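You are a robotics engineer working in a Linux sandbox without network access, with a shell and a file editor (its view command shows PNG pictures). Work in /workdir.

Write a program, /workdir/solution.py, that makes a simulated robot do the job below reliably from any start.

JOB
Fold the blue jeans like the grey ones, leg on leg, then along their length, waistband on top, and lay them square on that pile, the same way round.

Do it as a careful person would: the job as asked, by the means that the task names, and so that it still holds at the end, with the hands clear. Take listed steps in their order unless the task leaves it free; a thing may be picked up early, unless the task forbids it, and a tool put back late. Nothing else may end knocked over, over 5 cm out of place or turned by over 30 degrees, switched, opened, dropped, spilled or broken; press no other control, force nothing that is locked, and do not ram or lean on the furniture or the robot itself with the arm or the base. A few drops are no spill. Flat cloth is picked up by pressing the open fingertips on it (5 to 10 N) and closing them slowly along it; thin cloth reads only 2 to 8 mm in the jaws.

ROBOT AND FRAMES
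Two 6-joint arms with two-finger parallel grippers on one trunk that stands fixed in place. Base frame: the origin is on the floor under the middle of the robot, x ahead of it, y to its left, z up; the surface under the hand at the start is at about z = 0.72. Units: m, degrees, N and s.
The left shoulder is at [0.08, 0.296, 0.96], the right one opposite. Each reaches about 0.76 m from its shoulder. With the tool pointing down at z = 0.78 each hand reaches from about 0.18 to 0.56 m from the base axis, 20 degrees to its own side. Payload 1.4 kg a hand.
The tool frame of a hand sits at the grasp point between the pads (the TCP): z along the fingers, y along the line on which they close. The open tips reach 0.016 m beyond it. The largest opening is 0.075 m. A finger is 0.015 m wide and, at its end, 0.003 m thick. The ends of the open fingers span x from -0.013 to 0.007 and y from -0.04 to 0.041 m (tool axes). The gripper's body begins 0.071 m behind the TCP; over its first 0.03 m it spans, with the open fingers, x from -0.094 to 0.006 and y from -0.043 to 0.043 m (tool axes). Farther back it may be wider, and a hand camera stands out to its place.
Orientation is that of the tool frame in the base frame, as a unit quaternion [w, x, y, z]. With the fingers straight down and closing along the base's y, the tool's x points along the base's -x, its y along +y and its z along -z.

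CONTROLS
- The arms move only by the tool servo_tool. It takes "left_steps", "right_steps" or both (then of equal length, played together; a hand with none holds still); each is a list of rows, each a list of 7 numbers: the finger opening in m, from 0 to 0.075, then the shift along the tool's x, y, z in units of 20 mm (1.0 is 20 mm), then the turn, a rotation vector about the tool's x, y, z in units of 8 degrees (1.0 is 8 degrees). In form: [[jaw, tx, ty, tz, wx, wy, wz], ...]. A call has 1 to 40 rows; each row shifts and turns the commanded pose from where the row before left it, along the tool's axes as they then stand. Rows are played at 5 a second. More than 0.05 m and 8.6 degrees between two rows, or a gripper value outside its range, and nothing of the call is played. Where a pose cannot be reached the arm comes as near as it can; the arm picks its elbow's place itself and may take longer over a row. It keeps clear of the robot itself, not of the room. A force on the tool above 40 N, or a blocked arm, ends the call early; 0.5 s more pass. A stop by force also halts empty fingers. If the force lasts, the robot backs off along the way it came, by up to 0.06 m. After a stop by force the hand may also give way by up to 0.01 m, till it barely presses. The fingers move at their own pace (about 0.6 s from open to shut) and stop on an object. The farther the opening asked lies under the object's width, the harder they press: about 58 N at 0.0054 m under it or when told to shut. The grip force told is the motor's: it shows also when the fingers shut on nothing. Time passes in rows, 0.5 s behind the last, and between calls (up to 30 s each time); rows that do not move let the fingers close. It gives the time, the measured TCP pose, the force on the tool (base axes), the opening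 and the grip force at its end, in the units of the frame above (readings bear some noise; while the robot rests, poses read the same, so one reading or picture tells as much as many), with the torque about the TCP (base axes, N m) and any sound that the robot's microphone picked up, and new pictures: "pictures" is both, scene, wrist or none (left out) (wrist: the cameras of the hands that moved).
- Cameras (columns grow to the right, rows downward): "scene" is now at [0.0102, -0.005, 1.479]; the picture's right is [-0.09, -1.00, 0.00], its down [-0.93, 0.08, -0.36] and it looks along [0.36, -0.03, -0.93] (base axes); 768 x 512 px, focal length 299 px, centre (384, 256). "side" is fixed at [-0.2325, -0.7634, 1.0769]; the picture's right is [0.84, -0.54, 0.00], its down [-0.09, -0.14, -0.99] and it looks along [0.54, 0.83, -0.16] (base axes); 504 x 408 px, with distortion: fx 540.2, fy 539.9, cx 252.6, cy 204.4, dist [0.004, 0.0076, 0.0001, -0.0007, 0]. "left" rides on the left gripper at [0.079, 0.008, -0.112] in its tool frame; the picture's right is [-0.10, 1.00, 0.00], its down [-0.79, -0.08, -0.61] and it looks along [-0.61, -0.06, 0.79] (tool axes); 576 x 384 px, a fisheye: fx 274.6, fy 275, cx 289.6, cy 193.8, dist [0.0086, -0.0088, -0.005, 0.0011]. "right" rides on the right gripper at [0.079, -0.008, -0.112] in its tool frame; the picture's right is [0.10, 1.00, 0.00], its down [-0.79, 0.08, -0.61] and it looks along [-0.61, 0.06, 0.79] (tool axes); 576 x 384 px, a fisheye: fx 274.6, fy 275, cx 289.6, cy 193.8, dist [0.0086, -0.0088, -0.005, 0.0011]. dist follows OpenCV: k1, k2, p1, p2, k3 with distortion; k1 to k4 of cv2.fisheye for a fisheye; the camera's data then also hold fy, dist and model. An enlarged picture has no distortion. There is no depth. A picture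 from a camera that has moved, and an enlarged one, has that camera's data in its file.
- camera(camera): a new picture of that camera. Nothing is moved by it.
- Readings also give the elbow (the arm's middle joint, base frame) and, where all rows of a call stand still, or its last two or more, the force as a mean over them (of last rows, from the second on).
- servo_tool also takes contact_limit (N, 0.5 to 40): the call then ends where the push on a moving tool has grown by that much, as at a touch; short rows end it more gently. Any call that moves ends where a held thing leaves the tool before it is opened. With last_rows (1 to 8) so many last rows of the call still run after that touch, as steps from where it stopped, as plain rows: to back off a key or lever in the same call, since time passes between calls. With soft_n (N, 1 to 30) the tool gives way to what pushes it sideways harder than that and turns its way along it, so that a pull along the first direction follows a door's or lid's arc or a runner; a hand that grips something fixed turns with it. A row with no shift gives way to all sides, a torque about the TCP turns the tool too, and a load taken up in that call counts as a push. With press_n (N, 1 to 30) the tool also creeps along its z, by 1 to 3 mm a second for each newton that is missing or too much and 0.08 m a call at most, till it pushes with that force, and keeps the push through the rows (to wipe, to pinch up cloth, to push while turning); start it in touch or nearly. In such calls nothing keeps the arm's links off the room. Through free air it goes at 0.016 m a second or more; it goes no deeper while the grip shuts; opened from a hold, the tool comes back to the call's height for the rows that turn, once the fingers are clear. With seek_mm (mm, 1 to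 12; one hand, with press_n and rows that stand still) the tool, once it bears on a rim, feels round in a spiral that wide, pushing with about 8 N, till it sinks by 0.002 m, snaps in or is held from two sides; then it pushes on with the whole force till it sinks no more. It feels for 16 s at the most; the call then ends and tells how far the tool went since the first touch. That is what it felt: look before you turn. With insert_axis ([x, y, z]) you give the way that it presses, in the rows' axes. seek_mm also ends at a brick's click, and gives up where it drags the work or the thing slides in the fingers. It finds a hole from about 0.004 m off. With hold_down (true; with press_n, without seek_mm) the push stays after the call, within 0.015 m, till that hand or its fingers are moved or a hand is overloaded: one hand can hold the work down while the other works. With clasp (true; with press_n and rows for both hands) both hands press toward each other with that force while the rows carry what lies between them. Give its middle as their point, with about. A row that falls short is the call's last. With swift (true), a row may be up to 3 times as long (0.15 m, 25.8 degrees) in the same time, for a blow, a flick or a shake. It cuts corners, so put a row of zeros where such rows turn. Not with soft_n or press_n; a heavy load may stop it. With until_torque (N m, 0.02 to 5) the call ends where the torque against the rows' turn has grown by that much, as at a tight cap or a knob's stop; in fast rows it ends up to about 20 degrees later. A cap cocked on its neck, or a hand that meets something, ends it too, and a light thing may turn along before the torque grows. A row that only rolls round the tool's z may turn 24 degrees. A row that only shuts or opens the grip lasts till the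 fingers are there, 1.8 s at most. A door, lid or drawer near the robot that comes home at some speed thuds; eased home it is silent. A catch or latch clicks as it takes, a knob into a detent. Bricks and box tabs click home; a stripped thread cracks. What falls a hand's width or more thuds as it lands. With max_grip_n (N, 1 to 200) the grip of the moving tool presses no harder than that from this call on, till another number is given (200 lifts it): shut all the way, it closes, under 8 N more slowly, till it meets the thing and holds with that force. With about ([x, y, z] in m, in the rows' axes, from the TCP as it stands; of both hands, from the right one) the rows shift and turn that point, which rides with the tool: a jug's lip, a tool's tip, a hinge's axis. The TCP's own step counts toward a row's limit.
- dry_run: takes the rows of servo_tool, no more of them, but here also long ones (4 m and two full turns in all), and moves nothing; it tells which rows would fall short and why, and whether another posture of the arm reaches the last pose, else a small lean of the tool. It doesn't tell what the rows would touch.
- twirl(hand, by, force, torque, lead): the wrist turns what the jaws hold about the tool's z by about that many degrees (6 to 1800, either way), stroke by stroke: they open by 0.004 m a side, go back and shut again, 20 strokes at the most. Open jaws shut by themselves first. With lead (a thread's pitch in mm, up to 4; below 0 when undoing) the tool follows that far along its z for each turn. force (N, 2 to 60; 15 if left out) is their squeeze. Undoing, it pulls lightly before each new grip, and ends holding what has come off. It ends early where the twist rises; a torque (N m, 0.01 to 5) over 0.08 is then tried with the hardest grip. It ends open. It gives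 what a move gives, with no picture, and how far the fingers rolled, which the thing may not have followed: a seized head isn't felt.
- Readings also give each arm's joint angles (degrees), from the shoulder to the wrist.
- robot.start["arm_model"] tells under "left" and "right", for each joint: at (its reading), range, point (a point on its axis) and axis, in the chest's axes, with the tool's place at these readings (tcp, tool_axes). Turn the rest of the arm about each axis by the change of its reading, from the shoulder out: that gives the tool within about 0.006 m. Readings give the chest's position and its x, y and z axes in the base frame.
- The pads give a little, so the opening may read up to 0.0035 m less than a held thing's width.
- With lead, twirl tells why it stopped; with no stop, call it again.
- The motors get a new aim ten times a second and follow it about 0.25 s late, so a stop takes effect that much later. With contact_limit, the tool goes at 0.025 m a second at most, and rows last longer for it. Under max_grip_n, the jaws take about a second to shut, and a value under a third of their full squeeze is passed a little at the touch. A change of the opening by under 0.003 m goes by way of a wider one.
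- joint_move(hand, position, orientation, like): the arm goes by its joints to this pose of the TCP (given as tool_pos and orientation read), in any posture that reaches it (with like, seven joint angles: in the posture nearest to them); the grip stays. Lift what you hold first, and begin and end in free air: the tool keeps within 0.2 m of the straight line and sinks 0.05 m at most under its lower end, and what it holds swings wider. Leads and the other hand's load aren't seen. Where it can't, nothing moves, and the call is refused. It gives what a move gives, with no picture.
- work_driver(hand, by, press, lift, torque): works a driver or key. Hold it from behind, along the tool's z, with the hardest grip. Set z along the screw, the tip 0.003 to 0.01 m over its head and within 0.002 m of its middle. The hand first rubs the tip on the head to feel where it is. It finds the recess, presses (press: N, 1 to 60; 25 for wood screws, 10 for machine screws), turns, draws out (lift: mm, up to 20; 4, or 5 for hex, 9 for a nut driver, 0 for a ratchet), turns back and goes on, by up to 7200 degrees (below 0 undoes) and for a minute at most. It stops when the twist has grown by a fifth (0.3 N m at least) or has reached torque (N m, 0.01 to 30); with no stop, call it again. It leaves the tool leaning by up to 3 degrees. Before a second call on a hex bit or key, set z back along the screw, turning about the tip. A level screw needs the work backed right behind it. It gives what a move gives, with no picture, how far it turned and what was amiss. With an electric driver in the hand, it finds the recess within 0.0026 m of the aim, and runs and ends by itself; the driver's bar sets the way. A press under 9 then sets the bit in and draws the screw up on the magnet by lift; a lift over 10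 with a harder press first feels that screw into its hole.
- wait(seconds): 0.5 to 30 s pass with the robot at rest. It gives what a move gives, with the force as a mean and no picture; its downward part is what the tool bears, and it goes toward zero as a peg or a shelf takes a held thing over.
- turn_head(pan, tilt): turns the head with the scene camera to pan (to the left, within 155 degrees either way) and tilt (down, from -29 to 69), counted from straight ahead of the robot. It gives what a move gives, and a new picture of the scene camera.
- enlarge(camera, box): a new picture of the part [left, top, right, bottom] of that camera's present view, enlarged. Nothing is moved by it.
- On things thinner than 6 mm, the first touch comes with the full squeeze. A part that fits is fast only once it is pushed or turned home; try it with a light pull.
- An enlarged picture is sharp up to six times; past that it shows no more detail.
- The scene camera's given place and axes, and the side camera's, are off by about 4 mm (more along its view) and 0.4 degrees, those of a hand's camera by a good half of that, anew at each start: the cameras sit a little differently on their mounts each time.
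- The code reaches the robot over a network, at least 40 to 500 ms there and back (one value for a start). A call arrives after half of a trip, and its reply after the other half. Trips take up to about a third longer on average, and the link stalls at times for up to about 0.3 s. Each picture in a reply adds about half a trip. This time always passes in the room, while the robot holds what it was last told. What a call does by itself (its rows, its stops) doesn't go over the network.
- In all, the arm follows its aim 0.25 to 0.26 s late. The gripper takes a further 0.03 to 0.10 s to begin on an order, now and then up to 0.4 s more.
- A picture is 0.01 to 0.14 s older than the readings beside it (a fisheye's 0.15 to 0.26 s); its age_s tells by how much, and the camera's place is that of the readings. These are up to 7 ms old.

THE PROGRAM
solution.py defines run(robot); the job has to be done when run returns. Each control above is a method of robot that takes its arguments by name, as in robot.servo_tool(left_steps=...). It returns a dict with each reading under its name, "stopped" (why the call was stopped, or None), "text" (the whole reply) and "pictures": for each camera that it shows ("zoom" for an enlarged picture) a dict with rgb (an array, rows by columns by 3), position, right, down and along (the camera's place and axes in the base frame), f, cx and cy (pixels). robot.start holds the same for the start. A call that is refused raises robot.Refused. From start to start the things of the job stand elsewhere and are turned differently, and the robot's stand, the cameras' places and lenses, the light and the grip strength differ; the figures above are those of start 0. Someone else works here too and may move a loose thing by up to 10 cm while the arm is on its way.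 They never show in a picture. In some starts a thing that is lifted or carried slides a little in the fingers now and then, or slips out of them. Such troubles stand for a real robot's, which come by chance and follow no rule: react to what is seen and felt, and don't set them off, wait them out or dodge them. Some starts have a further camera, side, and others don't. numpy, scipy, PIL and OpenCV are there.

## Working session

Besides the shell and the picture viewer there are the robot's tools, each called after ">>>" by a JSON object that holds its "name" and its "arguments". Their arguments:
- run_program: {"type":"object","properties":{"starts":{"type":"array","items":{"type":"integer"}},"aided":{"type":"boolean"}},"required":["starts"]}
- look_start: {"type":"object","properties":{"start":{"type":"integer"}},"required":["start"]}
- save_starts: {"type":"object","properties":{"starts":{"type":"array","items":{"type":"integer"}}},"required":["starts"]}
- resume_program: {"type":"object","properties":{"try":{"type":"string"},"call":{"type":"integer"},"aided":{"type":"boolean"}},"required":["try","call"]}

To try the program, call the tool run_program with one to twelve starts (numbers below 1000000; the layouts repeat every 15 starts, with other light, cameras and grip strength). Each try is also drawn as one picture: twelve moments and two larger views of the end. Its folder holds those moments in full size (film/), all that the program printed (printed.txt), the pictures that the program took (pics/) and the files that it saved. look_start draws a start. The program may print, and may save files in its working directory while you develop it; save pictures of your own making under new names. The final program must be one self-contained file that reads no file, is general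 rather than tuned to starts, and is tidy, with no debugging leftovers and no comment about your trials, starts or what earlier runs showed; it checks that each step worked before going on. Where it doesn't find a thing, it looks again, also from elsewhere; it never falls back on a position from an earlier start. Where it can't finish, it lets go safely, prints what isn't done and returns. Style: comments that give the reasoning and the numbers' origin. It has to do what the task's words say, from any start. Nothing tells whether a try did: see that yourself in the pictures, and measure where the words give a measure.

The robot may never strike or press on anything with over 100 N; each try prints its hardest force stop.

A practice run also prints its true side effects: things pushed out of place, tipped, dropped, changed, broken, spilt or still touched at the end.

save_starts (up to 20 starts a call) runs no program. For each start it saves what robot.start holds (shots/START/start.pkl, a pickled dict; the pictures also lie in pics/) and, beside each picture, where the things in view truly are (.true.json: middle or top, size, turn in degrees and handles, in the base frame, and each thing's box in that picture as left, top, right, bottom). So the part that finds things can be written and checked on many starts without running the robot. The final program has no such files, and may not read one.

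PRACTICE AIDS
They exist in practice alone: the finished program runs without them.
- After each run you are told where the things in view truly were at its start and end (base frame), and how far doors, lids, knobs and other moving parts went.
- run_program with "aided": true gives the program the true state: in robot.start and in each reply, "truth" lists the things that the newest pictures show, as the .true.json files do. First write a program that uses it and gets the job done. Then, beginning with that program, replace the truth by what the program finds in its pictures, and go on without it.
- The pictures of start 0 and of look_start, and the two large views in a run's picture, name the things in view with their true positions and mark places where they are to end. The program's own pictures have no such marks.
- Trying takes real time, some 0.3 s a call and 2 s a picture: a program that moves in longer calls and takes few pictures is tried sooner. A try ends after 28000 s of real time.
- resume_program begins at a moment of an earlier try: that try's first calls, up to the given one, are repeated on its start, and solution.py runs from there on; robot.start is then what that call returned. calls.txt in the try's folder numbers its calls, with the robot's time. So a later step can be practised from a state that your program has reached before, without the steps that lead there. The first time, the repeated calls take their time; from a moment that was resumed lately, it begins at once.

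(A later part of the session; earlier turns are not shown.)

View /workdir/pics/mr.png

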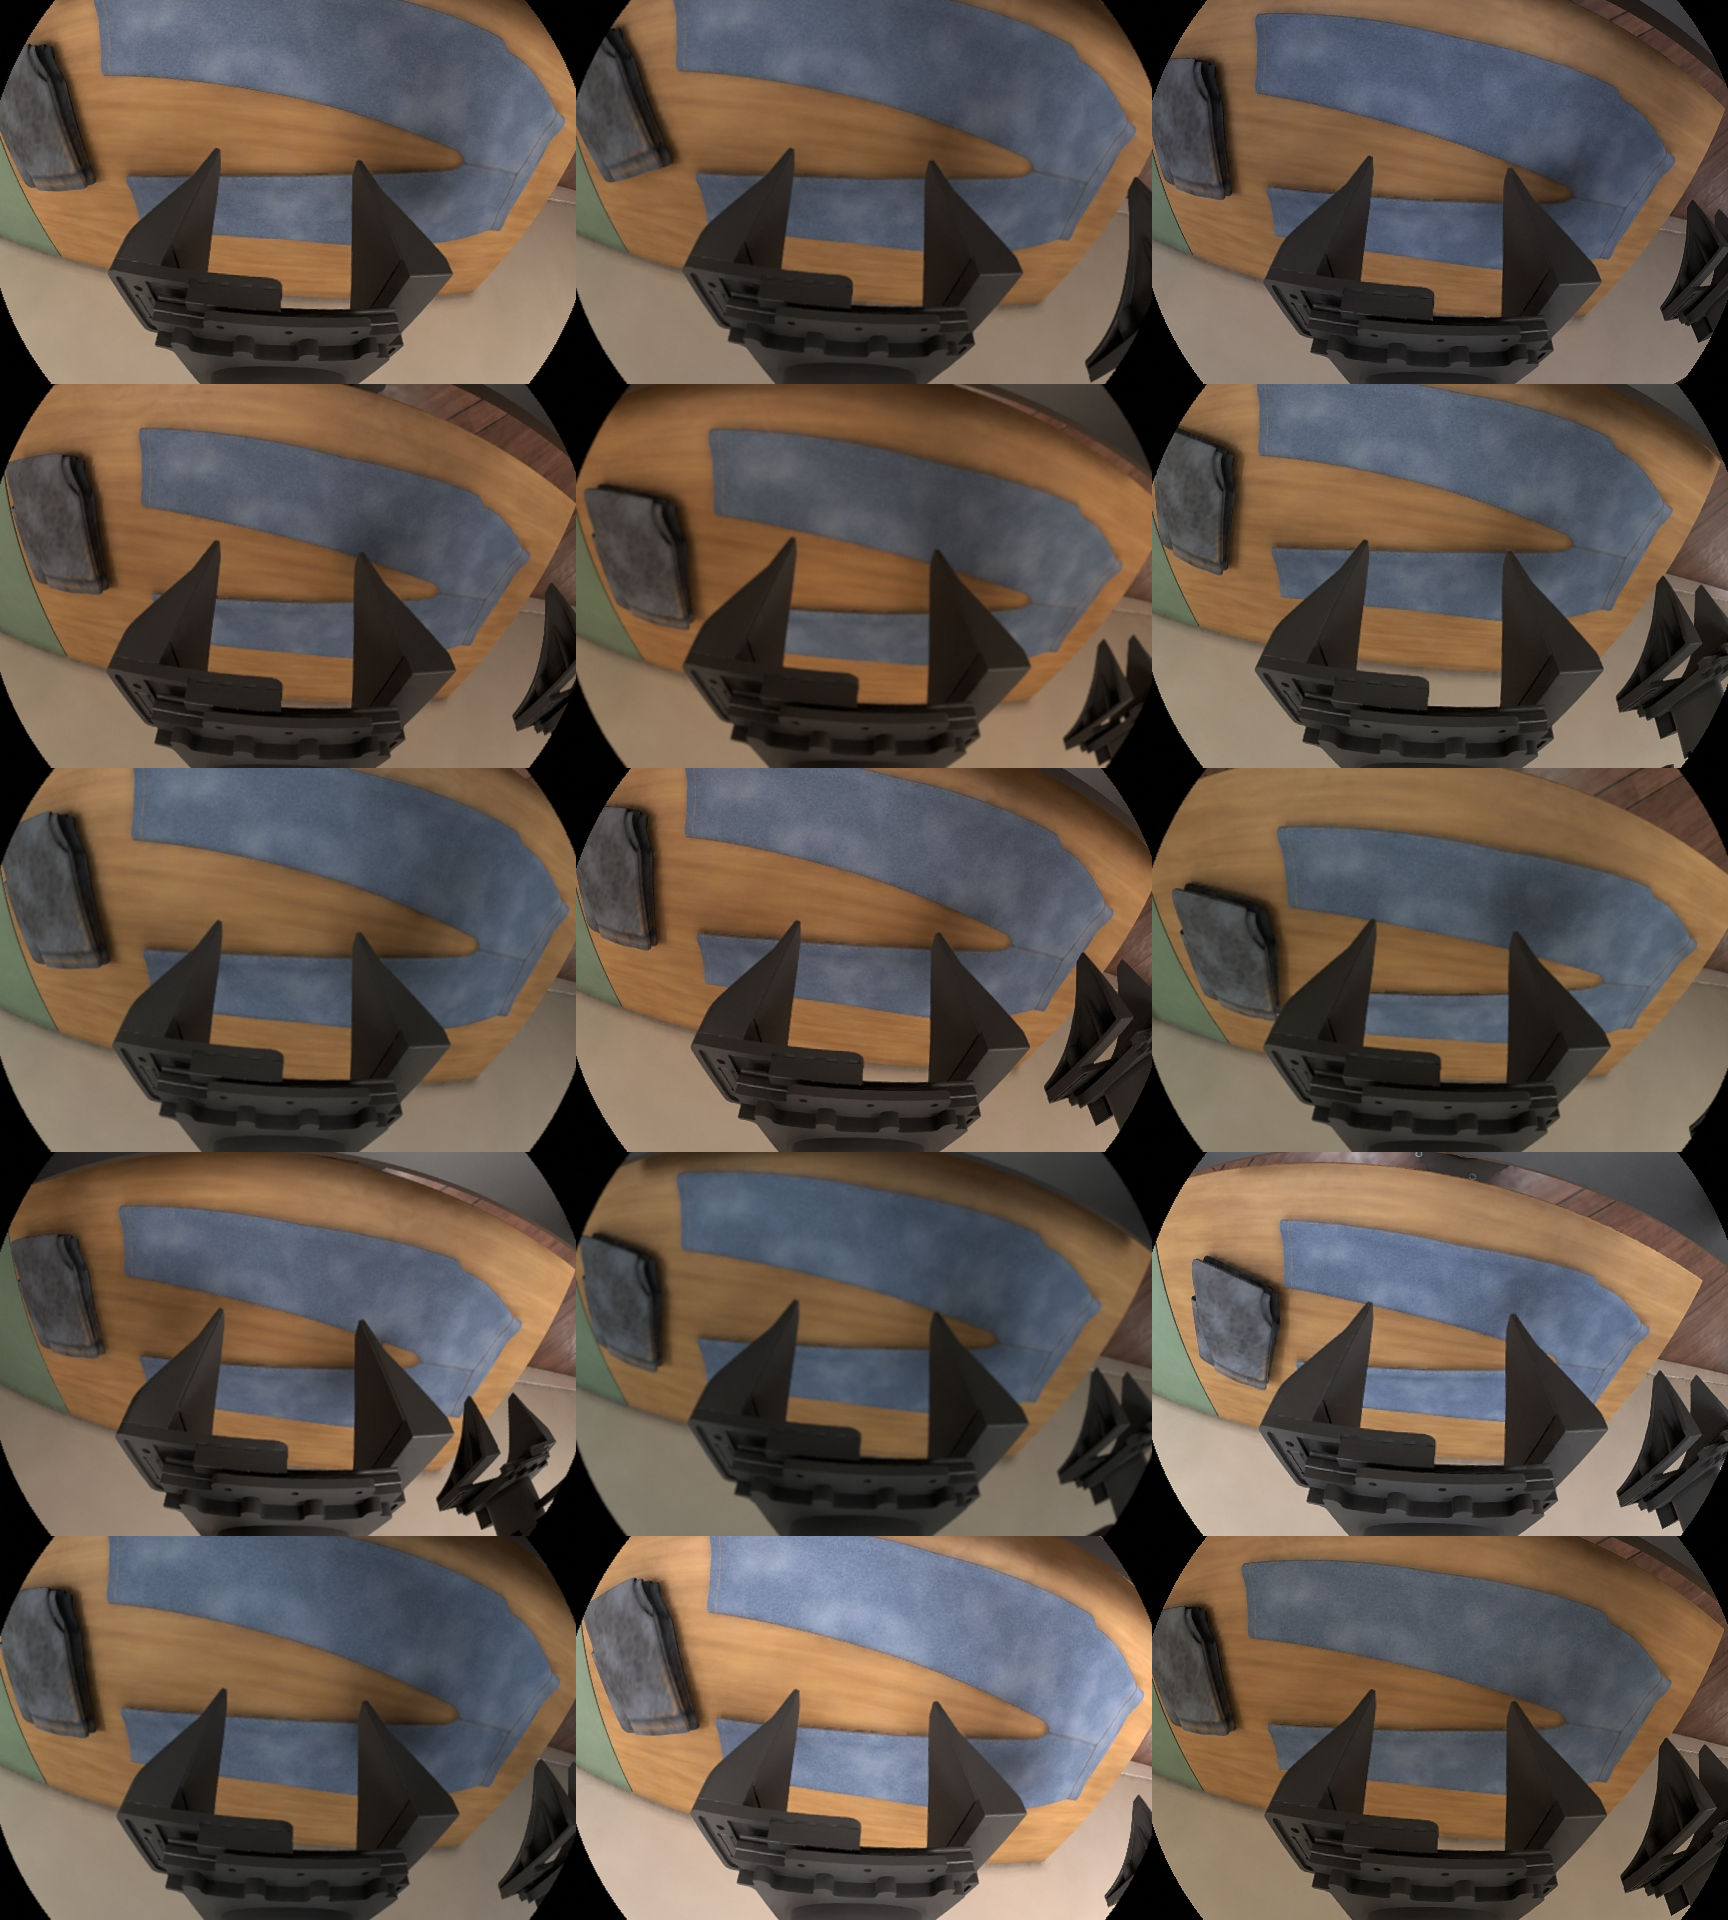

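```bash
mkdir -p /workdir/dev && cd /workdir/dev && cat > base.py <<'EOF'
import time
import numpy as np
import cv2
from scipy.spatial.transform import Rotation as Rot, Slerp
from scipy.optimize import least_squares

HANDS = ("left", "right")
DOWN = np.diag([-1.0, 1.0, -1.0])

def rot_of(q):
    return Rot.from_quat([q[1], q[2], q[3], q[0]]).as_matrix()

def rz(deg):
    return Rot.from_euler("z", deg, degrees=True).as_matrix()

def tool_axes(yaw=0.0, lean=0.0, toward=0.0):
    """down, turned by yaw about the vertical, then tips leaned by `lean` toward heading `toward`."""
    a = np.radians(toward)
    axis = np.array([np.sin(a), -np.cos(a), 0.0])
    return Rot.from_rotvec(axis * np.radians(lean)).as_matrix() @ rz(yaw) @ DOWN

class Arm:
    def __init__(self, start, hand):
        m = start["arm_model"][hand]
        self.use = [0, 1, 3, 4, 5, 6]
        c = np.array(start["chest position"]); A = np.array(start["chest axes"]).T
        self.at = np.array(m["at"])[self.use]
        self.range = np.array(m["range"])[self.use]
        self.point = np.array(m["point"])[self.use] @ A.T + c
        self.axis = np.array(m["axis"])[self.use] @ A.T
        self.axis /= np.linalg.norm(self.axis, axis=1)[:, None]
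        self.tcp = A @ np.array(m["tcp"]) + c
        self.axes = Rot.from_matrix(A @ np.array(m["tool_axes"]).T).as_matrix()
    def fk(self, q, full=False):
        Rs = Rot.from_rotvec(self.axis * np.radians(q - self.at)[:, None]).as_matrix()
        R = np.eye(3); t = np.zeros(3); pts = []; axs = []
        for Ri, p, a in zip(Rs, self.point, self.axis):
            pts.append(R @ p + t); axs.append(R @ a)
            t = t + R @ (p - Ri @ p); R = R @ Ri
        if full:
            return R @ self.tcp + t, R @ self.axes, np.array(pts), np.array(axs)
        return R @ self.tcp + t, R @ self.axes
    def ik(self, p, R, q0=None, margin=3.0):
        q = np.array(self.at if q0 is None else q0, float)
        lo, hi = self.range[:, 0] + margin, self.range[:, 1] - margin
        for _ in range(80):
            pp, RR, pts, axs = self.fk(q, True)
            e = np.r_[p - pp, 0.2 * Rot.from_matrix(R @ RR.T).as_rotvec()]
            if np.linalg.norm(e) < 2e-4: break
            J = np.r_[np.cross(axs, pp - pts).T, 0.2 * axs.T]
            dq = np.degrees(J.T @ np.linalg.solve(J @ J.T + 1e-4 * np.eye(6), e))
            dq *= min(1, 20 / (np.abs(dq).max() + 1e-9))
            q = np.clip(q + dq, lo, hi)
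        return q, np.linalg.norm(e)
EOF
cat > reach.py <<'EOF'
from base import *
import pickle
np.set_printoptions(precision=3,suppress=True,linewidth=200)
d=pickle.load(open('../shots/0/start.pkl','rb'))
for h in HANDS:
    a=Arm(d,h)
    for i in [1,5,9,11]:
        e=pickle.load(open(f'../shots/{i}/start.pkl','rb'))
        p,R=a.fk(np.array(e[h+'_joint angles'])[a.use]); print(h,p-e[h+'_tool_pos'],np.degrees(Rot.from_matrix(R@rot_of(e[h+'_orientation']).T).as_rotvec()))
    p,R,pts,axs=a.fk(np.array([0,0,90,90,90,0.]),True); print(p,R,pts,axs,sep='\n')
a=Arm(d,'right')
for yaw in [0,90,-90]:
  for lean in [-20,0,15,30,45,60]:
    ok=[x for x in np.arange(0.1,0.9,0.01) if a.ik(np.array([x,-0.3,0.74]),tool_axes(yaw,lean,0))[1]<1e-3]
    print(yaw,lean,(round(ok[0],2),round(ok[-1],2)) if ok else None)
EOF
python3 reach.py
```

```text
left [ 0. -0.  0.] [ 0.005 -0.042 -0.152]
left [ 0.001 -0.     0.   ] [ 0.007 -0.097 -0.037]
left [0. 0. 0.] [-0.033 -0.038 -0.025]
left [-0. -0.  0.] [-0.029  0.005 -0.038]
[0.281 0.3   1.044]
[[-1.  0.  0.]
 [ 0.  1.  0.]
 [-0.  0. -1.]]
[[0.06  0.3   0.919]
 [0.08  0.3   0.96 ]
 [0.08  0.3   1.224]
 [0.325 0.3   1.284]
 [0.365 0.3   1.21 ]
 [0.325 0.3   1.175]]
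[[ 0.  0. -1.]
 [ 0.  1.  0.]
 [ 0.  1.  0.]
 [ 0.  1. -0.]
 [ 1. -0. -0.]
 [-0. -0.  1.]]
right [ 0.  0. -0.] [-0.021  0.001 -0.029]
right [ 0.  0. -0.] [ 0.033 -0.073  0.028]
right [0.001 0.    0.   ] [-0.042  0.037 -0.028]
right [0. 0. 0.] [ 0.028  0.039 -0.044]
[ 0.281 -0.3    1.044]
[[-1.  0.  0.]
 [ 0.  1.  0.]
 [-0.  0. -1.]]
[[ 0.06  -0.3    0.919]
 [ 0.08  -0.3    0.96 ]
 [ 0.08  -0.3    1.224]
 [ 0.325 -0.3    1.284]
 [ 0.365 -0.3    1.21 ]
 [ 0.325 -0.3    1.175]]
[[ 0.  0.  1.]
 [ 0.  1.  0.]
 [ 0.  1. -0.]
 [ 0.  1.  0.]
 [-1.  0. -0.]
 [ 0.  0. -1.]]
0 -20 (np.float64(0.1), np.float64(0.46))
0 0 (np.float64(0.14), np.float64(0.55))
0 15 (np.float64(0.2), np.float64(0.61))
0 30 (np.float64(0.26), np.float64(0.67))
0 45 (np.float64(0.32), np.float64(0.73))
0 60 (np.float64(0.41), np.float64(0.77))
90 -20 (np.float64(0.1), np.float64(0.5))
90 0 (np.float64(0.17), np.float64(0.59))
90 15 (np.float64(0.24), np.float64(0.65))
90 30 (np.float64(0.29), np.float64(0.71))
90 45 (np.float64(0.1), np.float64(0.76))
90 60 (np.float64(0.1), np.float64(0.79))
-90 -20 (np.float64(0.1), np.float64(0.5))
-90 0 (np.float64(0.17), np.float64(0.59))
-90 15 (np.float64(0.24), np.float64(0.65))
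-90 30 (np.float64(0.29), np.float64(0.71))
-90 45 (np.float64(0.12), np.float64(0.76))
-90 60 (np.float64(0.15), np.float64(0.79))
```

```bash
cd /workdir/dev && cat > exp1.py <<'EOF'
np.set_printoptions(precision=4,suppress=True,linewidth=200)
def rows_between(poses, jaw):
    rows=[]
    for (p0,R0),(p1,R1) in zip(poses[:-1],poses[1:]):
        rows.append([jaw,*(R0.T@(p1-p0)/0.02),*(np.degrees(Rot.from_matrix(R0.T@R1).as_rotvec())/8)])
    return [[float(v) for v in r] for r in rows]
def line(a,b,n):
    s=Slerp([0,1],Rot.from_matrix([a[1],b[1]]))
    return [(a[0]+(b[0]-a[0])*t,s(t).as_matrix()) for t in np.linspace(0,1,n+1)]
def run(robot):
    st=robot.start
    cmd={h:(np.array(st[h+'_tool_pos']),rot_of(st[h+'_orientation'])) for h in HANDS}
    def go(**t):
        n=max(max(np.linalg.norm(t[h][0]-cmd[h][0])/0.04,np.degrees(Rot.from_matrix(t[h][1]@cmd[h][1].T).magnitude())/7.5) for h in t)
        n=int(np.ceil(n))+1
        kw={h+'_steps':rows_between(line(cmd[h],t[h],n),0.075) for h in t}
        t0=time.time()
        r=robot.servo_tool(**kw)
        for h in t:
            cmd[h]=t[h]
            print(h,'err',np.array(r[h+'_tool_pos'])-t[h][0],np.degrees(Rot.from_matrix(rot_of(r[h+'_orientation'])@t[h][1].T).as_rotvec()),r[h+'_force'],r['stopped'],r['time'],time.time()-t0)
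        return r
    P=lambda *a:np.array(a,float)
    r=go(left=(P(0.3,0.45,1.0),tool_axes(30)),right=(P(0.3,-0.45,1.0),tool_axes(-30)))
    print(r['text'])
    r=go(left=(P(0.08,0.6,1.0),tool_axes(80)),right=(P(0.08,-0.6,1.0),tool_axes(-80)))
    r=robot.turn_head(pan=0,tilt=62); print(r['text'])
    r=robot.turn_head(pan=-50,tilt=50)
    r=robot.enlarge(camera='scene',box=[294,196,474,316]); print(r['text'])
    go(right=(P(0.3,-0.45,1.0),tool_axes(-30)))
    c=P(0.432,-0.394,0.76)
    # look at the pile from around
    go(right=(P(0.40,-0.40,0.92),tool_axes(0,-25,0))); robot.camera(camera='right')
    go(right=(P(0.28,-0.38,0.80),tool_axes(0,10,0))); robot.camera(camera='right')
    go(right=(P(0.32,-0.25,0.88),tool_axes(-45))); 
    go(right=(P(0.45,-0.22,0.79),tool_axes(-90,0,0))); robot.camera(camera='right')
    go(right=(P(0.40,-0.40,0.92),tool_axes(0,0,0)))
    go(right=(P(0.42,-0.57,0.79),tool_axes(80,0,0))); robot.camera(camera='right')
    go(right=(P(0.40,-0.40,0.95),tool_axes(0,0,0)))
    print(robot.dry_run(right_steps=[[0.075,-20,0,0,0,0,0]])['text'])
EOF
cat base.py exp1.py > ../solution.py
```

```text
(no output)
```

>>> {"name": "run_program", "arguments": {"starts": [4], "aided": true}}

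```text
start 4: the program ran to its end; ended at 27 s after 18 calls; force stops 0; side effects: none; picture: runs/003_start4/film.png
truly, at the start (base frame, m): blue jeans middle [0.452, 0.129, 0.724]; folded grey jeans middle [0.423, -0.393, 0.76], turned -100.0 degrees; folded grey jeans middle [0.432, -0.394, 0.733], turned -102.0 degrees
truly, at the end (base frame, m): blue jeans middle [0.452, 0.129, 0.724]; folded grey jeans middle [0.423, -0.393, 0.76], turned -100.0 degrees; folded grey jeans middle [0.432, -0.394, 0.733], turned -102.0 degrees
[-0.02, -0.02, -0.08]
right_gripper_width: 0.075
right_grip_force: 0.1
right_joint angles: [-31.4, 11.4, 0.0, 87.9, 79.7, 90.6, -0.2]
right_elbow: [0.1206, -0.3393, 1.2177]
left joints allow a turn about the tool's z of: [120.0, -120.0]
right joints allow a turn about the tool's z of: [120.0, -120.0]
chest position: [0.0002, 0.0, 0.9599]
chest axes: [[1.0, 0.0, 0.0], [0.0, 1.0, 0.0], [0.0, 0.0, 1.0]]
head pan, tilt: [-15.9, 67.6]
left err [-0.0007 -0.0008 -0.0006] [1.0246 0.5607 0.4323] [-0.3, -5.1, -3.7] None 5.1 0.7248928546905518
right err [-0.0014  0.0009 -0.0016] [-0.9238  0.3261 -0.0956] [-0.9, 5.6, -3.3] None 5.1 0.7253506183624268
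time: 6.4
left_tool_pos: [0.0791, 0.5977, 1.0002]
left_orientation: [0.0, -0.645, 0.764, 0.007]
left_force: [0.1, -6.6, -3.3]
left_ft_torque: [0.05, 0.0, 0.03]
left_gripper_width: 0.0751
left_grip_force: 0.0
left_joint angles: [-85.3, 15.1, 0.0, 82.7, 81.6, 90.5, -4.9]
left_elbow: [0.0649, 0.3878, 1.215]
right_tool_pos: [0.0777, -0.5975, 0.9995]
right_orientation: [-0.001, 0.644, 0.765, -0.005]
right_force: [0.2, 5.6, -2.5]
right_ft_torque: [-0.08, 0.03, -0.03]
right_gripper_width: 0.075
right_grip_force: 0.1
right_joint angles: [-85.5, 15.3, 0.0, 82.7, 81.7, 90.5, -5.3]
right_elbow: [0.0661, -0.3892, 1.2138]
chest position: [0.0002, 0.0, 0.9599]
chest axes: [[1.0, 0.0, 0.0], [0.0, 1.0, 0.0], [0.0, 0.0, 1.0]]
head pan, tilt: [0.0, 62.0]
4.27 times; it has an f, cx and cy of its own
right err [-0.005   0.0001 -0.0019] [0.089  0.332  0.4546] [-4.0, 2.7, -2.5] None 10.3 0.7776956558227539
right err [-0.0507 -0.0234  0.0369] [ -2.9294 -13.3175 -15.8758] [-5.8, 1.4, -2.3] None 11.7 0.4932849407196045
right err [-0.0298  0.0001  0.0105] [ -2.3729  -7.2469 -15.0984] [3.3, 0.8, -1.4] None 13.5 0.6994733810424805
right err [ 0.0008 -0.0146  0.016 ] [ -2.5952 -12.8857 -13.2862] [-4.2, -1.7, -1.3] None 15.8 0.7849612236022949
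right err [ 0.0097 -0.05    0.0456] [ -3.4154 -11.3845 -11.9537] [-4.7, 0.6, -0.4] None 17.8 0.6833465099334717
right err [-0.0497 -0.0219  0.0258] [ -3.3408 -11.059  -17.0493] [-0.6, 0.4, -2.5] None 21.0 1.0752894878387451
right err [-0.0703 -0.0323  0.0561] [ -3.4865 -11.8014 -16.999 ] [-1.3, 2.0, 0.8] None 24.0 1.2070930004119873
right err [-0.0546 -0.0252  0.0262] [ -2.4153 -11.5013 -12.3064] [-1.1, -0.1, -2.7] None 27.0 0.9497063159942627
right hand would fall short: row 1 (row 1: joint 4 at its end (1 is at the shoulder); short by 0.267 m and 0.0 degrees; no clear posture reaches the last pose from here)
```

```bash
cd /workdir; ls runs/003_start4 runs/003_start4/pics | head -60; cat runs/003_start4/calls.txt | cut -c1-200; head -5 runs/003_start4/printed.txt
cat > dev/mont.py <<'EOF'
import sys
from PIL import Image
def mont(files,out,cols=2,scale=1.0):
    ims=[Image.open(f).convert('RGB') for f in files]
    ims=[i.resize((int(i.width*scale),int(i.height*scale)),Image.LANCZOS) for i in ims]
    w=max(i.width for i in ims);h=max(i.height for i in ims)
    W=Image.new('RGB',(w*cols,h*((len(ims)+cols-1)//cols)))
    for k,i in enumerate(ims): W.paste(i,((k%cols)*w,(k//cols)*h))
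    W.save(out)
if __name__=='__main__':
    mont(sys.argv[3:],'/workdir/pics/m.png',int(sys.argv[1]),float(sys.argv[2]))
EOF
python3 dev/mont.py 2 1 $(ls runs/003_start4/pics/*.png | grep -v 000_ | grep -v 004_xx)
```

```text
runs/003_start4:
calls.txt
film
film.png
pics
printed.txt
solution.py

runs/003_start4/pics:
000_left.json
000_left.png
000_right.json
000_right.png
000_scene.json
000_scene.png
000_side.json
000_side.png
004_scene.json
004_scene.png
005_scene.json
005_scene.png
006_zoom.json
006_zoom.png
009_right.json
009_right.png
012_right.json
012_right.png
015_right.json
015_right.png
019_right.json
019_right.png
1 3.0 s servo_tool
2 5.1 s servo_tool
3 6.4 s turn_head
4 8.0 s turn_head
5 8.1 s enlarge
6 10.3 s servo_tool
7 11.7 s servo_tool
8 11.7 s camera
9 13.5 s servo_tool
10 13.6 s camera
11 15.8 s servo_tool
12 17.8 s servo_tool
13 17.8 s camera
14 21.0 s servo_tool
15 24.0 s servo_tool
16 24.0 s camera
17 27.0 s servo_tool
18 27.1 s dry_run
left err [ 0.0003 -0.002  -0.0009] [ 1.0934 -0.5377  0.2689] [-3.7, -3.6, -3.4] None 3.0 1.1237003803253174
right err [ 0.0008  0.0002 -0.0025] [-0.9825 -0.5673 -1.2138] [-3.9, 2.4, -2.9] None 3.0 1.1242074966430664
time: 3.0
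left_tool_pos: [0.3003, 0.448, 0.9991]
left_orientation: [0.007, -0.261, 0.965, 0.008]
```

View /workdir/pics/m.png

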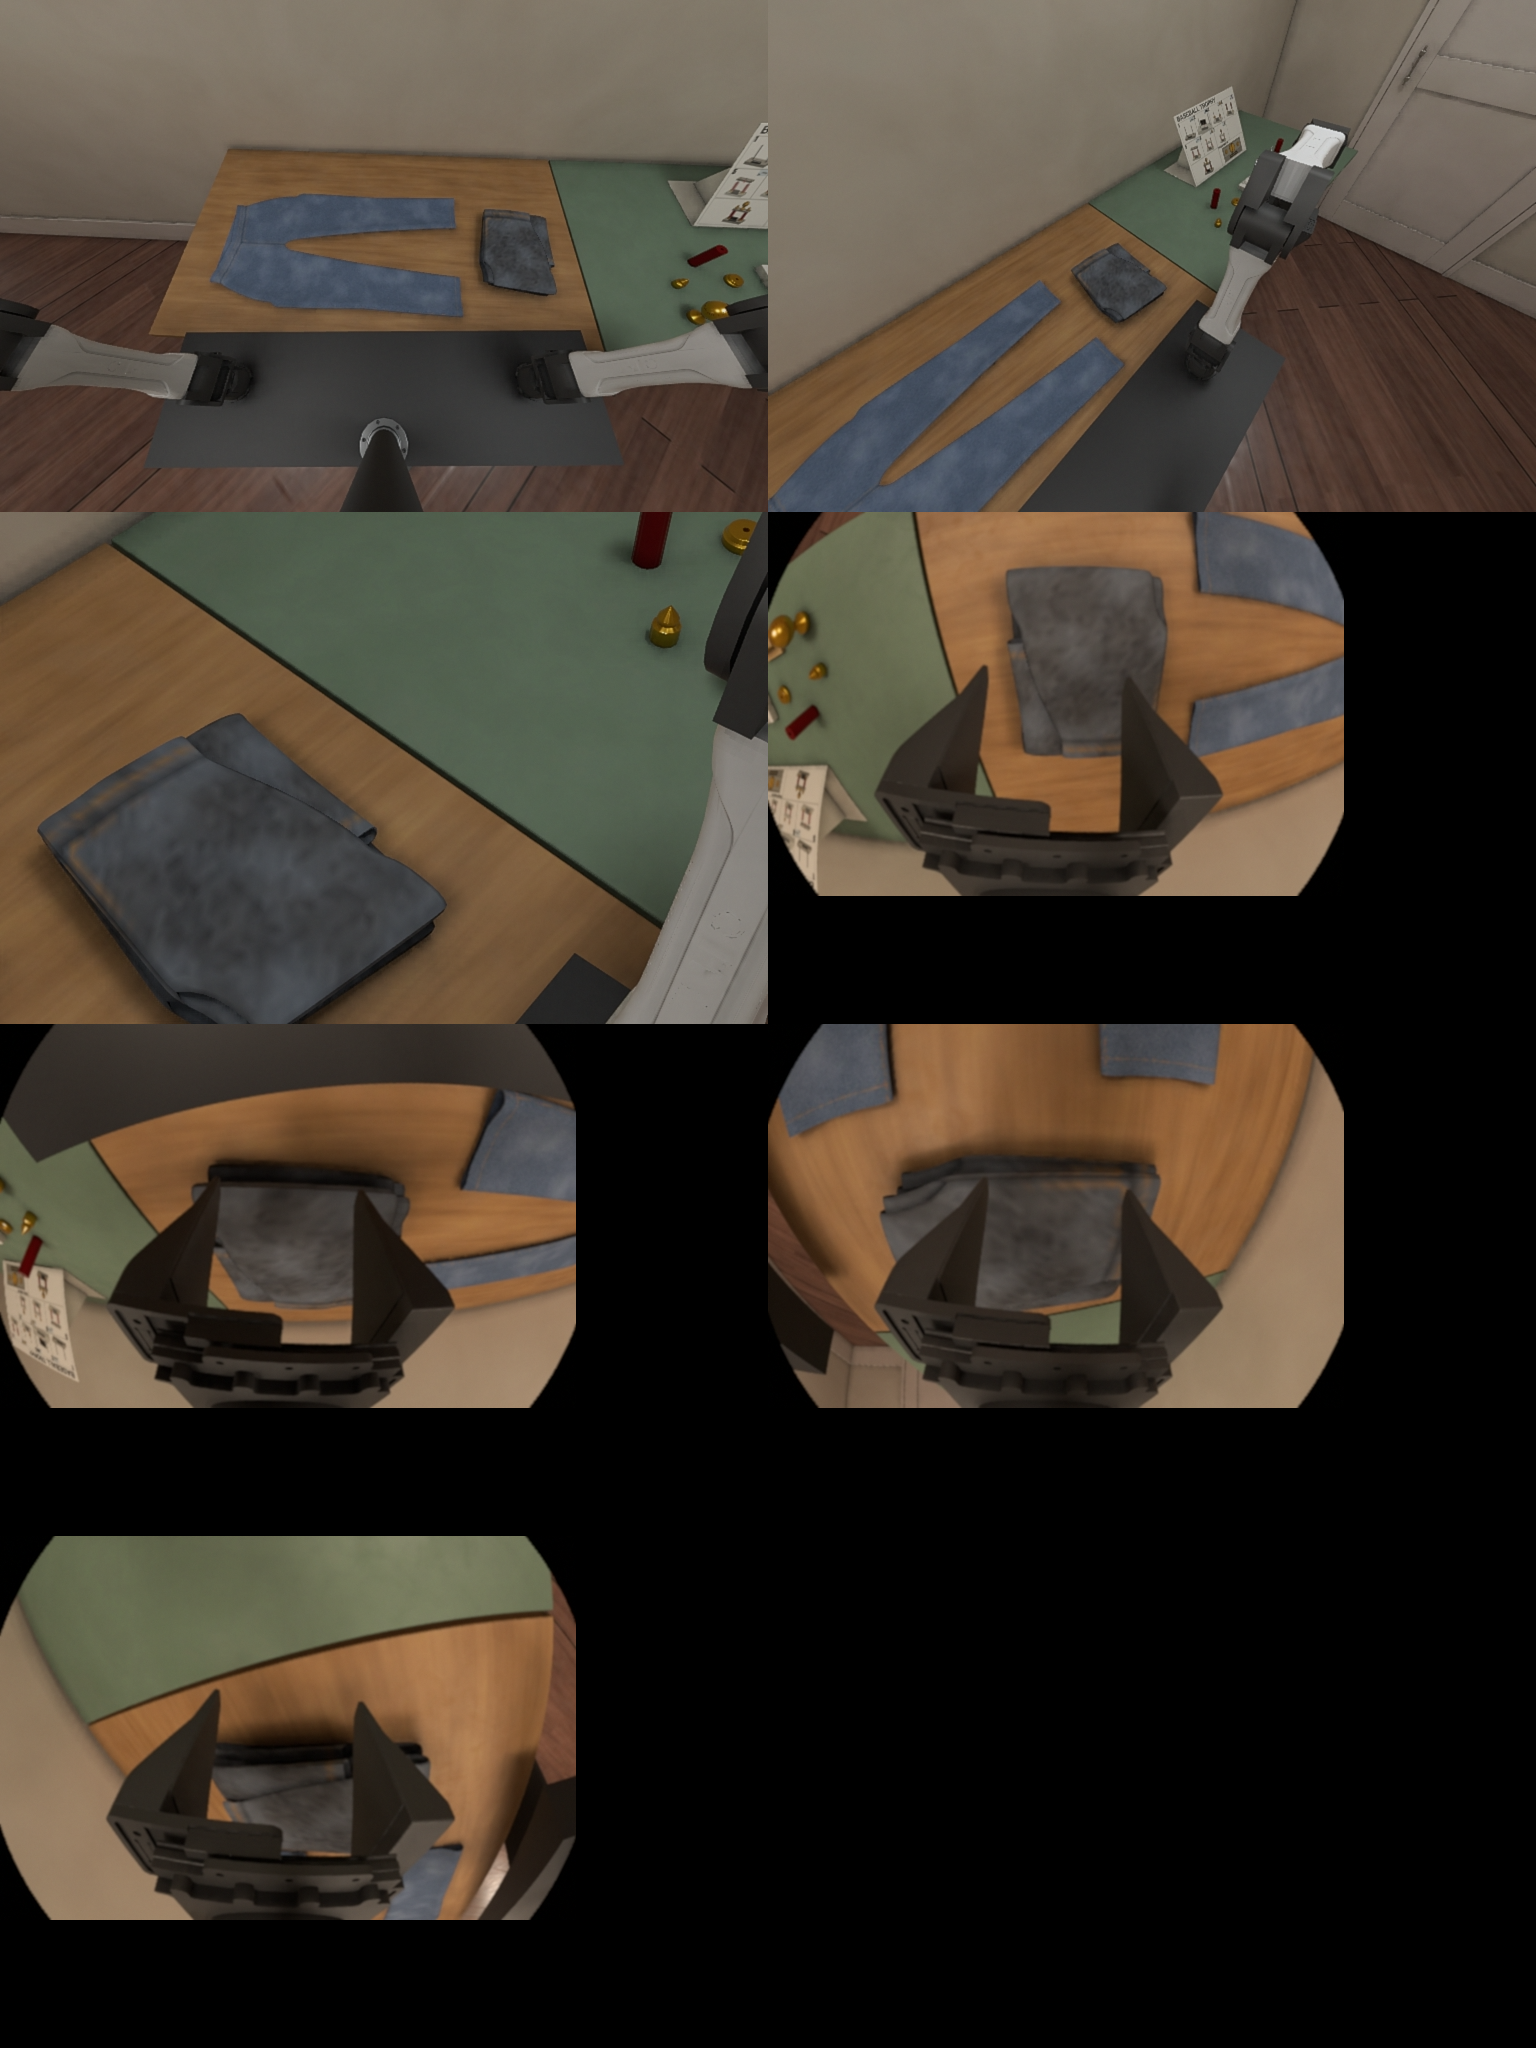

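```bash
cd /workdir/dev && cat >> base.py <<'EOF'

def project(pic, pts):
    d = np.asarray(pts, float) - pic["position"]
    x, y, z = d @ np.asarray(pic["right"]), d @ np.asarray(pic["down"]), d @ np.asarray(pic["along"])
    fx, fy = pic["f"], pic.get("fy", pic["f"])
    if pic.get("model") == "fisheye":
        r = np.hypot(x, y) + 1e-12
        th = np.arctan2(r, z); k = pic["dist"]
        s = th * (1 + k[0] * th**2 + k[1] * th**4 + k[2] * th**6 + k[3] * th**8) / r
    else:
        s = 1 / np.maximum(z, 1e-6)
    return np.stack([pic["cx"] + fx * x * s, pic["cy"] + fy * y * s], -1)
EOF
cat > util.py <<'EOF'
from base import *
import json,glob
from PIL import Image
np.set_printoptions(precision=4,suppress=True,linewidth=200)
def load(f):
    f=f.replace('.png','')
    d=json.load(open(f+'.json'))
    for k in ('position','right','down','along'): d[k]=np.array(d[k])
    d['rgb']=np.array(Image.open(f+'.png').convert('RGB'))
    return d
def topdown(pic,x0,x1,y0,y1,z,res=0.001,grid=0.05):
    X,Y=np.meshgrid(np.arange(x1,x0,-res),np.arange(y1,y0,-res),indexing='ij')
    uv=project(pic,np.stack([X,Y,np.full_like(X,z)],-1)).astype(np.float32)-0.5
    im=cv2.remap(pic['rgb'],uv[...,0],uv[...,1],cv2.INTER_CUBIC)
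    if grid:
        for x in np.arange(np.ceil(x0/grid)*grid,x1,grid):
            for y in np.arange(np.ceil(y0/grid)*grid,y1,grid):
                cv2.circle(im,(int(round((y1-y)/res)),int(round((x1-x)/res))),1,(255,255,0),-1)
        for x in np.arange(np.ceil(x0/0.1)*0.1,x1,0.1): cv2.putText(im,'%.1f'%x,(0,int((x1-x)/res)+4),0,0.4,(255,255,0))
        for y in np.arange(np.ceil(y0/0.1)*0.1,y1,0.1): cv2.putText(im,'%.1f'%y,(int((y1-y)/res)-12,12),0,0.4,(255,255,0))
    return im
EOF
cat > exp2.py <<'EOF'
def run(robot):
    st=robot.start
    cmd={h:(np.array(st[h+'_tool_pos']),rot_of(st[h+'_orientation'])) for h in HANDS}
    def go(**t):
        n=max(max(np.linalg.norm(t[h][0]-cmd[h][0])/0.04,np.degrees(Rot.from_matrix(t[h][1]@cmd[h][1].T).magnitude())/7.5) for h in t)
        n=int(np.ceil(n))+1
        kw={h+'_steps':rows_between(line(cmd[h],t[h],n),0.075) for h in t}
        r=robot.servo_tool(**kw)
        for h in t:
            cmd[h]=t[h]
            print(h,'err',np.array(r[h+'_tool_pos'])-t[h][0],np.degrees(Rot.from_matrix(rot_of(r[h+'_orientation'])@t[h][1].T).as_rotvec()),r[h+'_force'],r['stopped'],r['time'])
        return r
    P=lambda *a:np.array(a,float)
    r=go(left=(P(0.3,0.45,1.0),tool_axes(30)),right=(P(0.3,-0.45,1.0),tool_axes(-30)))
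    r=go(left=(P(0.08,0.6,1.0),tool_axes(80)),right=(P(0.08,-0.6,1.0),tool_axes(-80)))
    r=robot.turn_head(pan=0,tilt=62)
    pic=r['pictures']['scene']
    def zoom(x0,x1,y0,y1,z):
        uv=project(pic,[[x,y,z] for x in (x0,x1) for y in (y0,y1)])
        b=[int(v) for v in (*uv.min(0),*uv.max(0))]
        r=robot.enlarge(camera='scene',box=b); print(b,r['text'],r['pictures']['zoom']['rgb'].shape)
    zoom(0.2,0.68,-0.28,0.55,0.725)
    zoom(0.26,0.6,-0.56,-0.26,0.77)
    zoom(0.2,0.68,0.2,0.55,0.725)
    zoom(0.2,0.68,-0.28,0.0,0.725)
    go(right=(P(0.3,-0.45,1.0),tool_axes(-30)))
    go(right=(P(0.42,-0.55,0.9),tool_axes(30)))
    go(right=(P(0.40,-0.50,0.84),tool_axes(78,15,78)))
    r=robot.camera(camera='right')
    robot.enlarge(camera='right',box=[150,60,430,250])
    go(right=(P(0.42,-0.55,0.9),tool_axes(30)))
    go(right=(P(0.42,-0.3,0.9),tool_axes(-50)))
    go(right=(P(0.45,-0.29,0.84),tool_axes(-100,15,-100)))
    robot.enlarge(camera='right',box=[150,60,430,250])
EOF
(cat base.py; sed -n '1,10p' exp1.py | head -9; cat exp2.py) > ../solution.py; sed -n 1,12p exp1.py
```

```text
np.set_printoptions(precision=4,suppress=True,linewidth=200)
def rows_between(poses, jaw):
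    rows=[]
    for (p0,R0),(p1,R1) in zip(poses[:-1],poses[1:]):
        rows.append([jaw,*(R0.T@(p1-p0)/0.02),*(np.degrees(Rot.from_matrix(R0.T@R1).as_rotvec())/8)])
    return [[float(v) for v in r] for r in rows]
def line(a,b,n):
    s=Slerp([0,1],Rot.from_matrix([a[1],b[1]]))
    return [(a[0]+(b[0]-a[0])*t,s(t).as_matrix()) for t in np.linspace(0,1,n+1)]
def run(robot):
    st=robot.start
    cmd={h:(np.array(st[h+'_tool_pos']),rot_of(st[h+'_orientation'])) for h in HANDS}
```

>>> {"name": "run_program", "arguments": {"starts": [4]}}

```text
start 4: the program ran to its end; ended at 21 s after 16 calls; force stops 0; side effects: none; picture: runs/004_start4/film.png
truly, at the start (base frame, m): blue jeans middle [0.452, 0.129, 0.724]; folded grey jeans middle [0.423, -0.393, 0.76], turned -100.0 degrees; folded grey jeans middle [0.432, -0.394, 0.733], turned -102.0 degrees
truly, at the end (base frame, m): blue jeans middle [0.452, 0.129, 0.724]; folded grey jeans middle [0.423, -0.393, 0.76], turned -100.0 degrees; folded grey jeans middle [0.432, -0.394, 0.733], turned -102.0 degrees
left err [ 0.0003 -0.002  -0.0009] [ 1.0934 -0.5377  0.2689] [-3.7, -3.6, -3.4] None 3.0
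right err [ 0.0008  0.0002 -0.0025] [-0.9825 -0.5673 -1.2138] [-3.9, 2.4, -2.9] None 3.0
left err [-0.0007 -0.0008 -0.0006] [1.0246 0.5607 0.4323] [-0.3, -5.1, -3.7] None 5.1
right err [-0.0014  0.0009 -0.0016] [-0.9238  0.3261 -0.0956] [-0.9, 5.6, -3.3] None 5.1
[176, 190, 489, 330] 2.45 times; it has an f, cx and cy of its own (512, 768, 3)
[466, 200, 599, 303] 4.97 times; it has an f, cx and cy of its own (512, 768, 3)
[176, 190, 325, 330] 3.66 times; it has an f, cx and cy of its own (512, 768, 3)
[384, 190, 489, 330] 3.66 times; it has an f, cx and cy of its own (512, 768, 3)
right err [-0.0049  0.0001 -0.0014] [-0.1107  0.0297  0.4546] [-4.1, 2.8, -3.6] None 8.9
right err [-0.0086  0.0001  0.0029] [-0.0079  0.4723 -2.7055] [-6.9, 4.3, -0.5] None 11.3
right err [-0.0054 -0.0007 -0.0085] [ 0.099   2.5791 -2.0073] [5.1, -3.0, -0.6] None 13.4
right err [ 0.0003 -0.0021  0.0041] [ 0.1129 -1.7499  1.1034] [-9.1, 4.7, -1.3] None 15.8
right err [-0.0018 -0.0019 -0.0057] [0.9268 1.7165 2.6098] [6.3, -1.1, 0.7] None 18.8
right err [0.0011 0.0003 0.0083] [ 1.2761 -0.4518  1.2087] [-0.5, 0.6, 1.3] None 21.1
```

```bash
cd /workdir/dev; ls ../runs/004_start4/pics/*.png; python3 -c "
from util import *
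z=sorted(glob.glob('../runs/004_start4/pics/*zoom.png'))
a=topdown(load(z[0]),0.2,0.68,-0.28,0.55,0.726,0.0008)
Image.fromarray(a).save('../pics/a.png')
b=topdown(load(z[1]),0.26,0.6,-0.56,-0.26,0.774,0.0006)
b=np.clip(b*1.6,0,255).astype(np.uint8)
Image.fromarray(b).save('../pics/b.png')
for i in (4,5): Image.fromarray(np.clip(load(z[i])['rgb']*1.8,0,255).astype(np.uint8)).save(f'../pics/c{i}.png')
import mont
mont.mont(['../pics/c4.png','../pics/c5.png'],'../pics/c.png',2,1)
W=Image.new('RGB',(1040+500,600+400)); W.paste(Image.open('../pics/a.png'),(0,0)); W.paste(Image.open('../pics/b.png'),(1040,0)); W.paste(Image.open('../pics/c.png'),(0,600)); W.save('../pics/m.png')
"
```

```text
../runs/004_start4/pics/000_left.png
../runs/004_start4/pics/000_right.png
../runs/004_start4/pics/000_scene.png
../runs/004_start4/pics/000_side.png
../runs/004_start4/pics/004_scene.png
../runs/004_start4/pics/005_zoom.png
../runs/004_start4/pics/006_zoom.png
../runs/004_start4/pics/007_zoom.png
../runs/004_start4/pics/008_zoom.png
../runs/004_start4/pics/013_right.png
../runs/004_start4/pics/014_zoom.png
../runs/004_start4/pics/019_zoom.png
```

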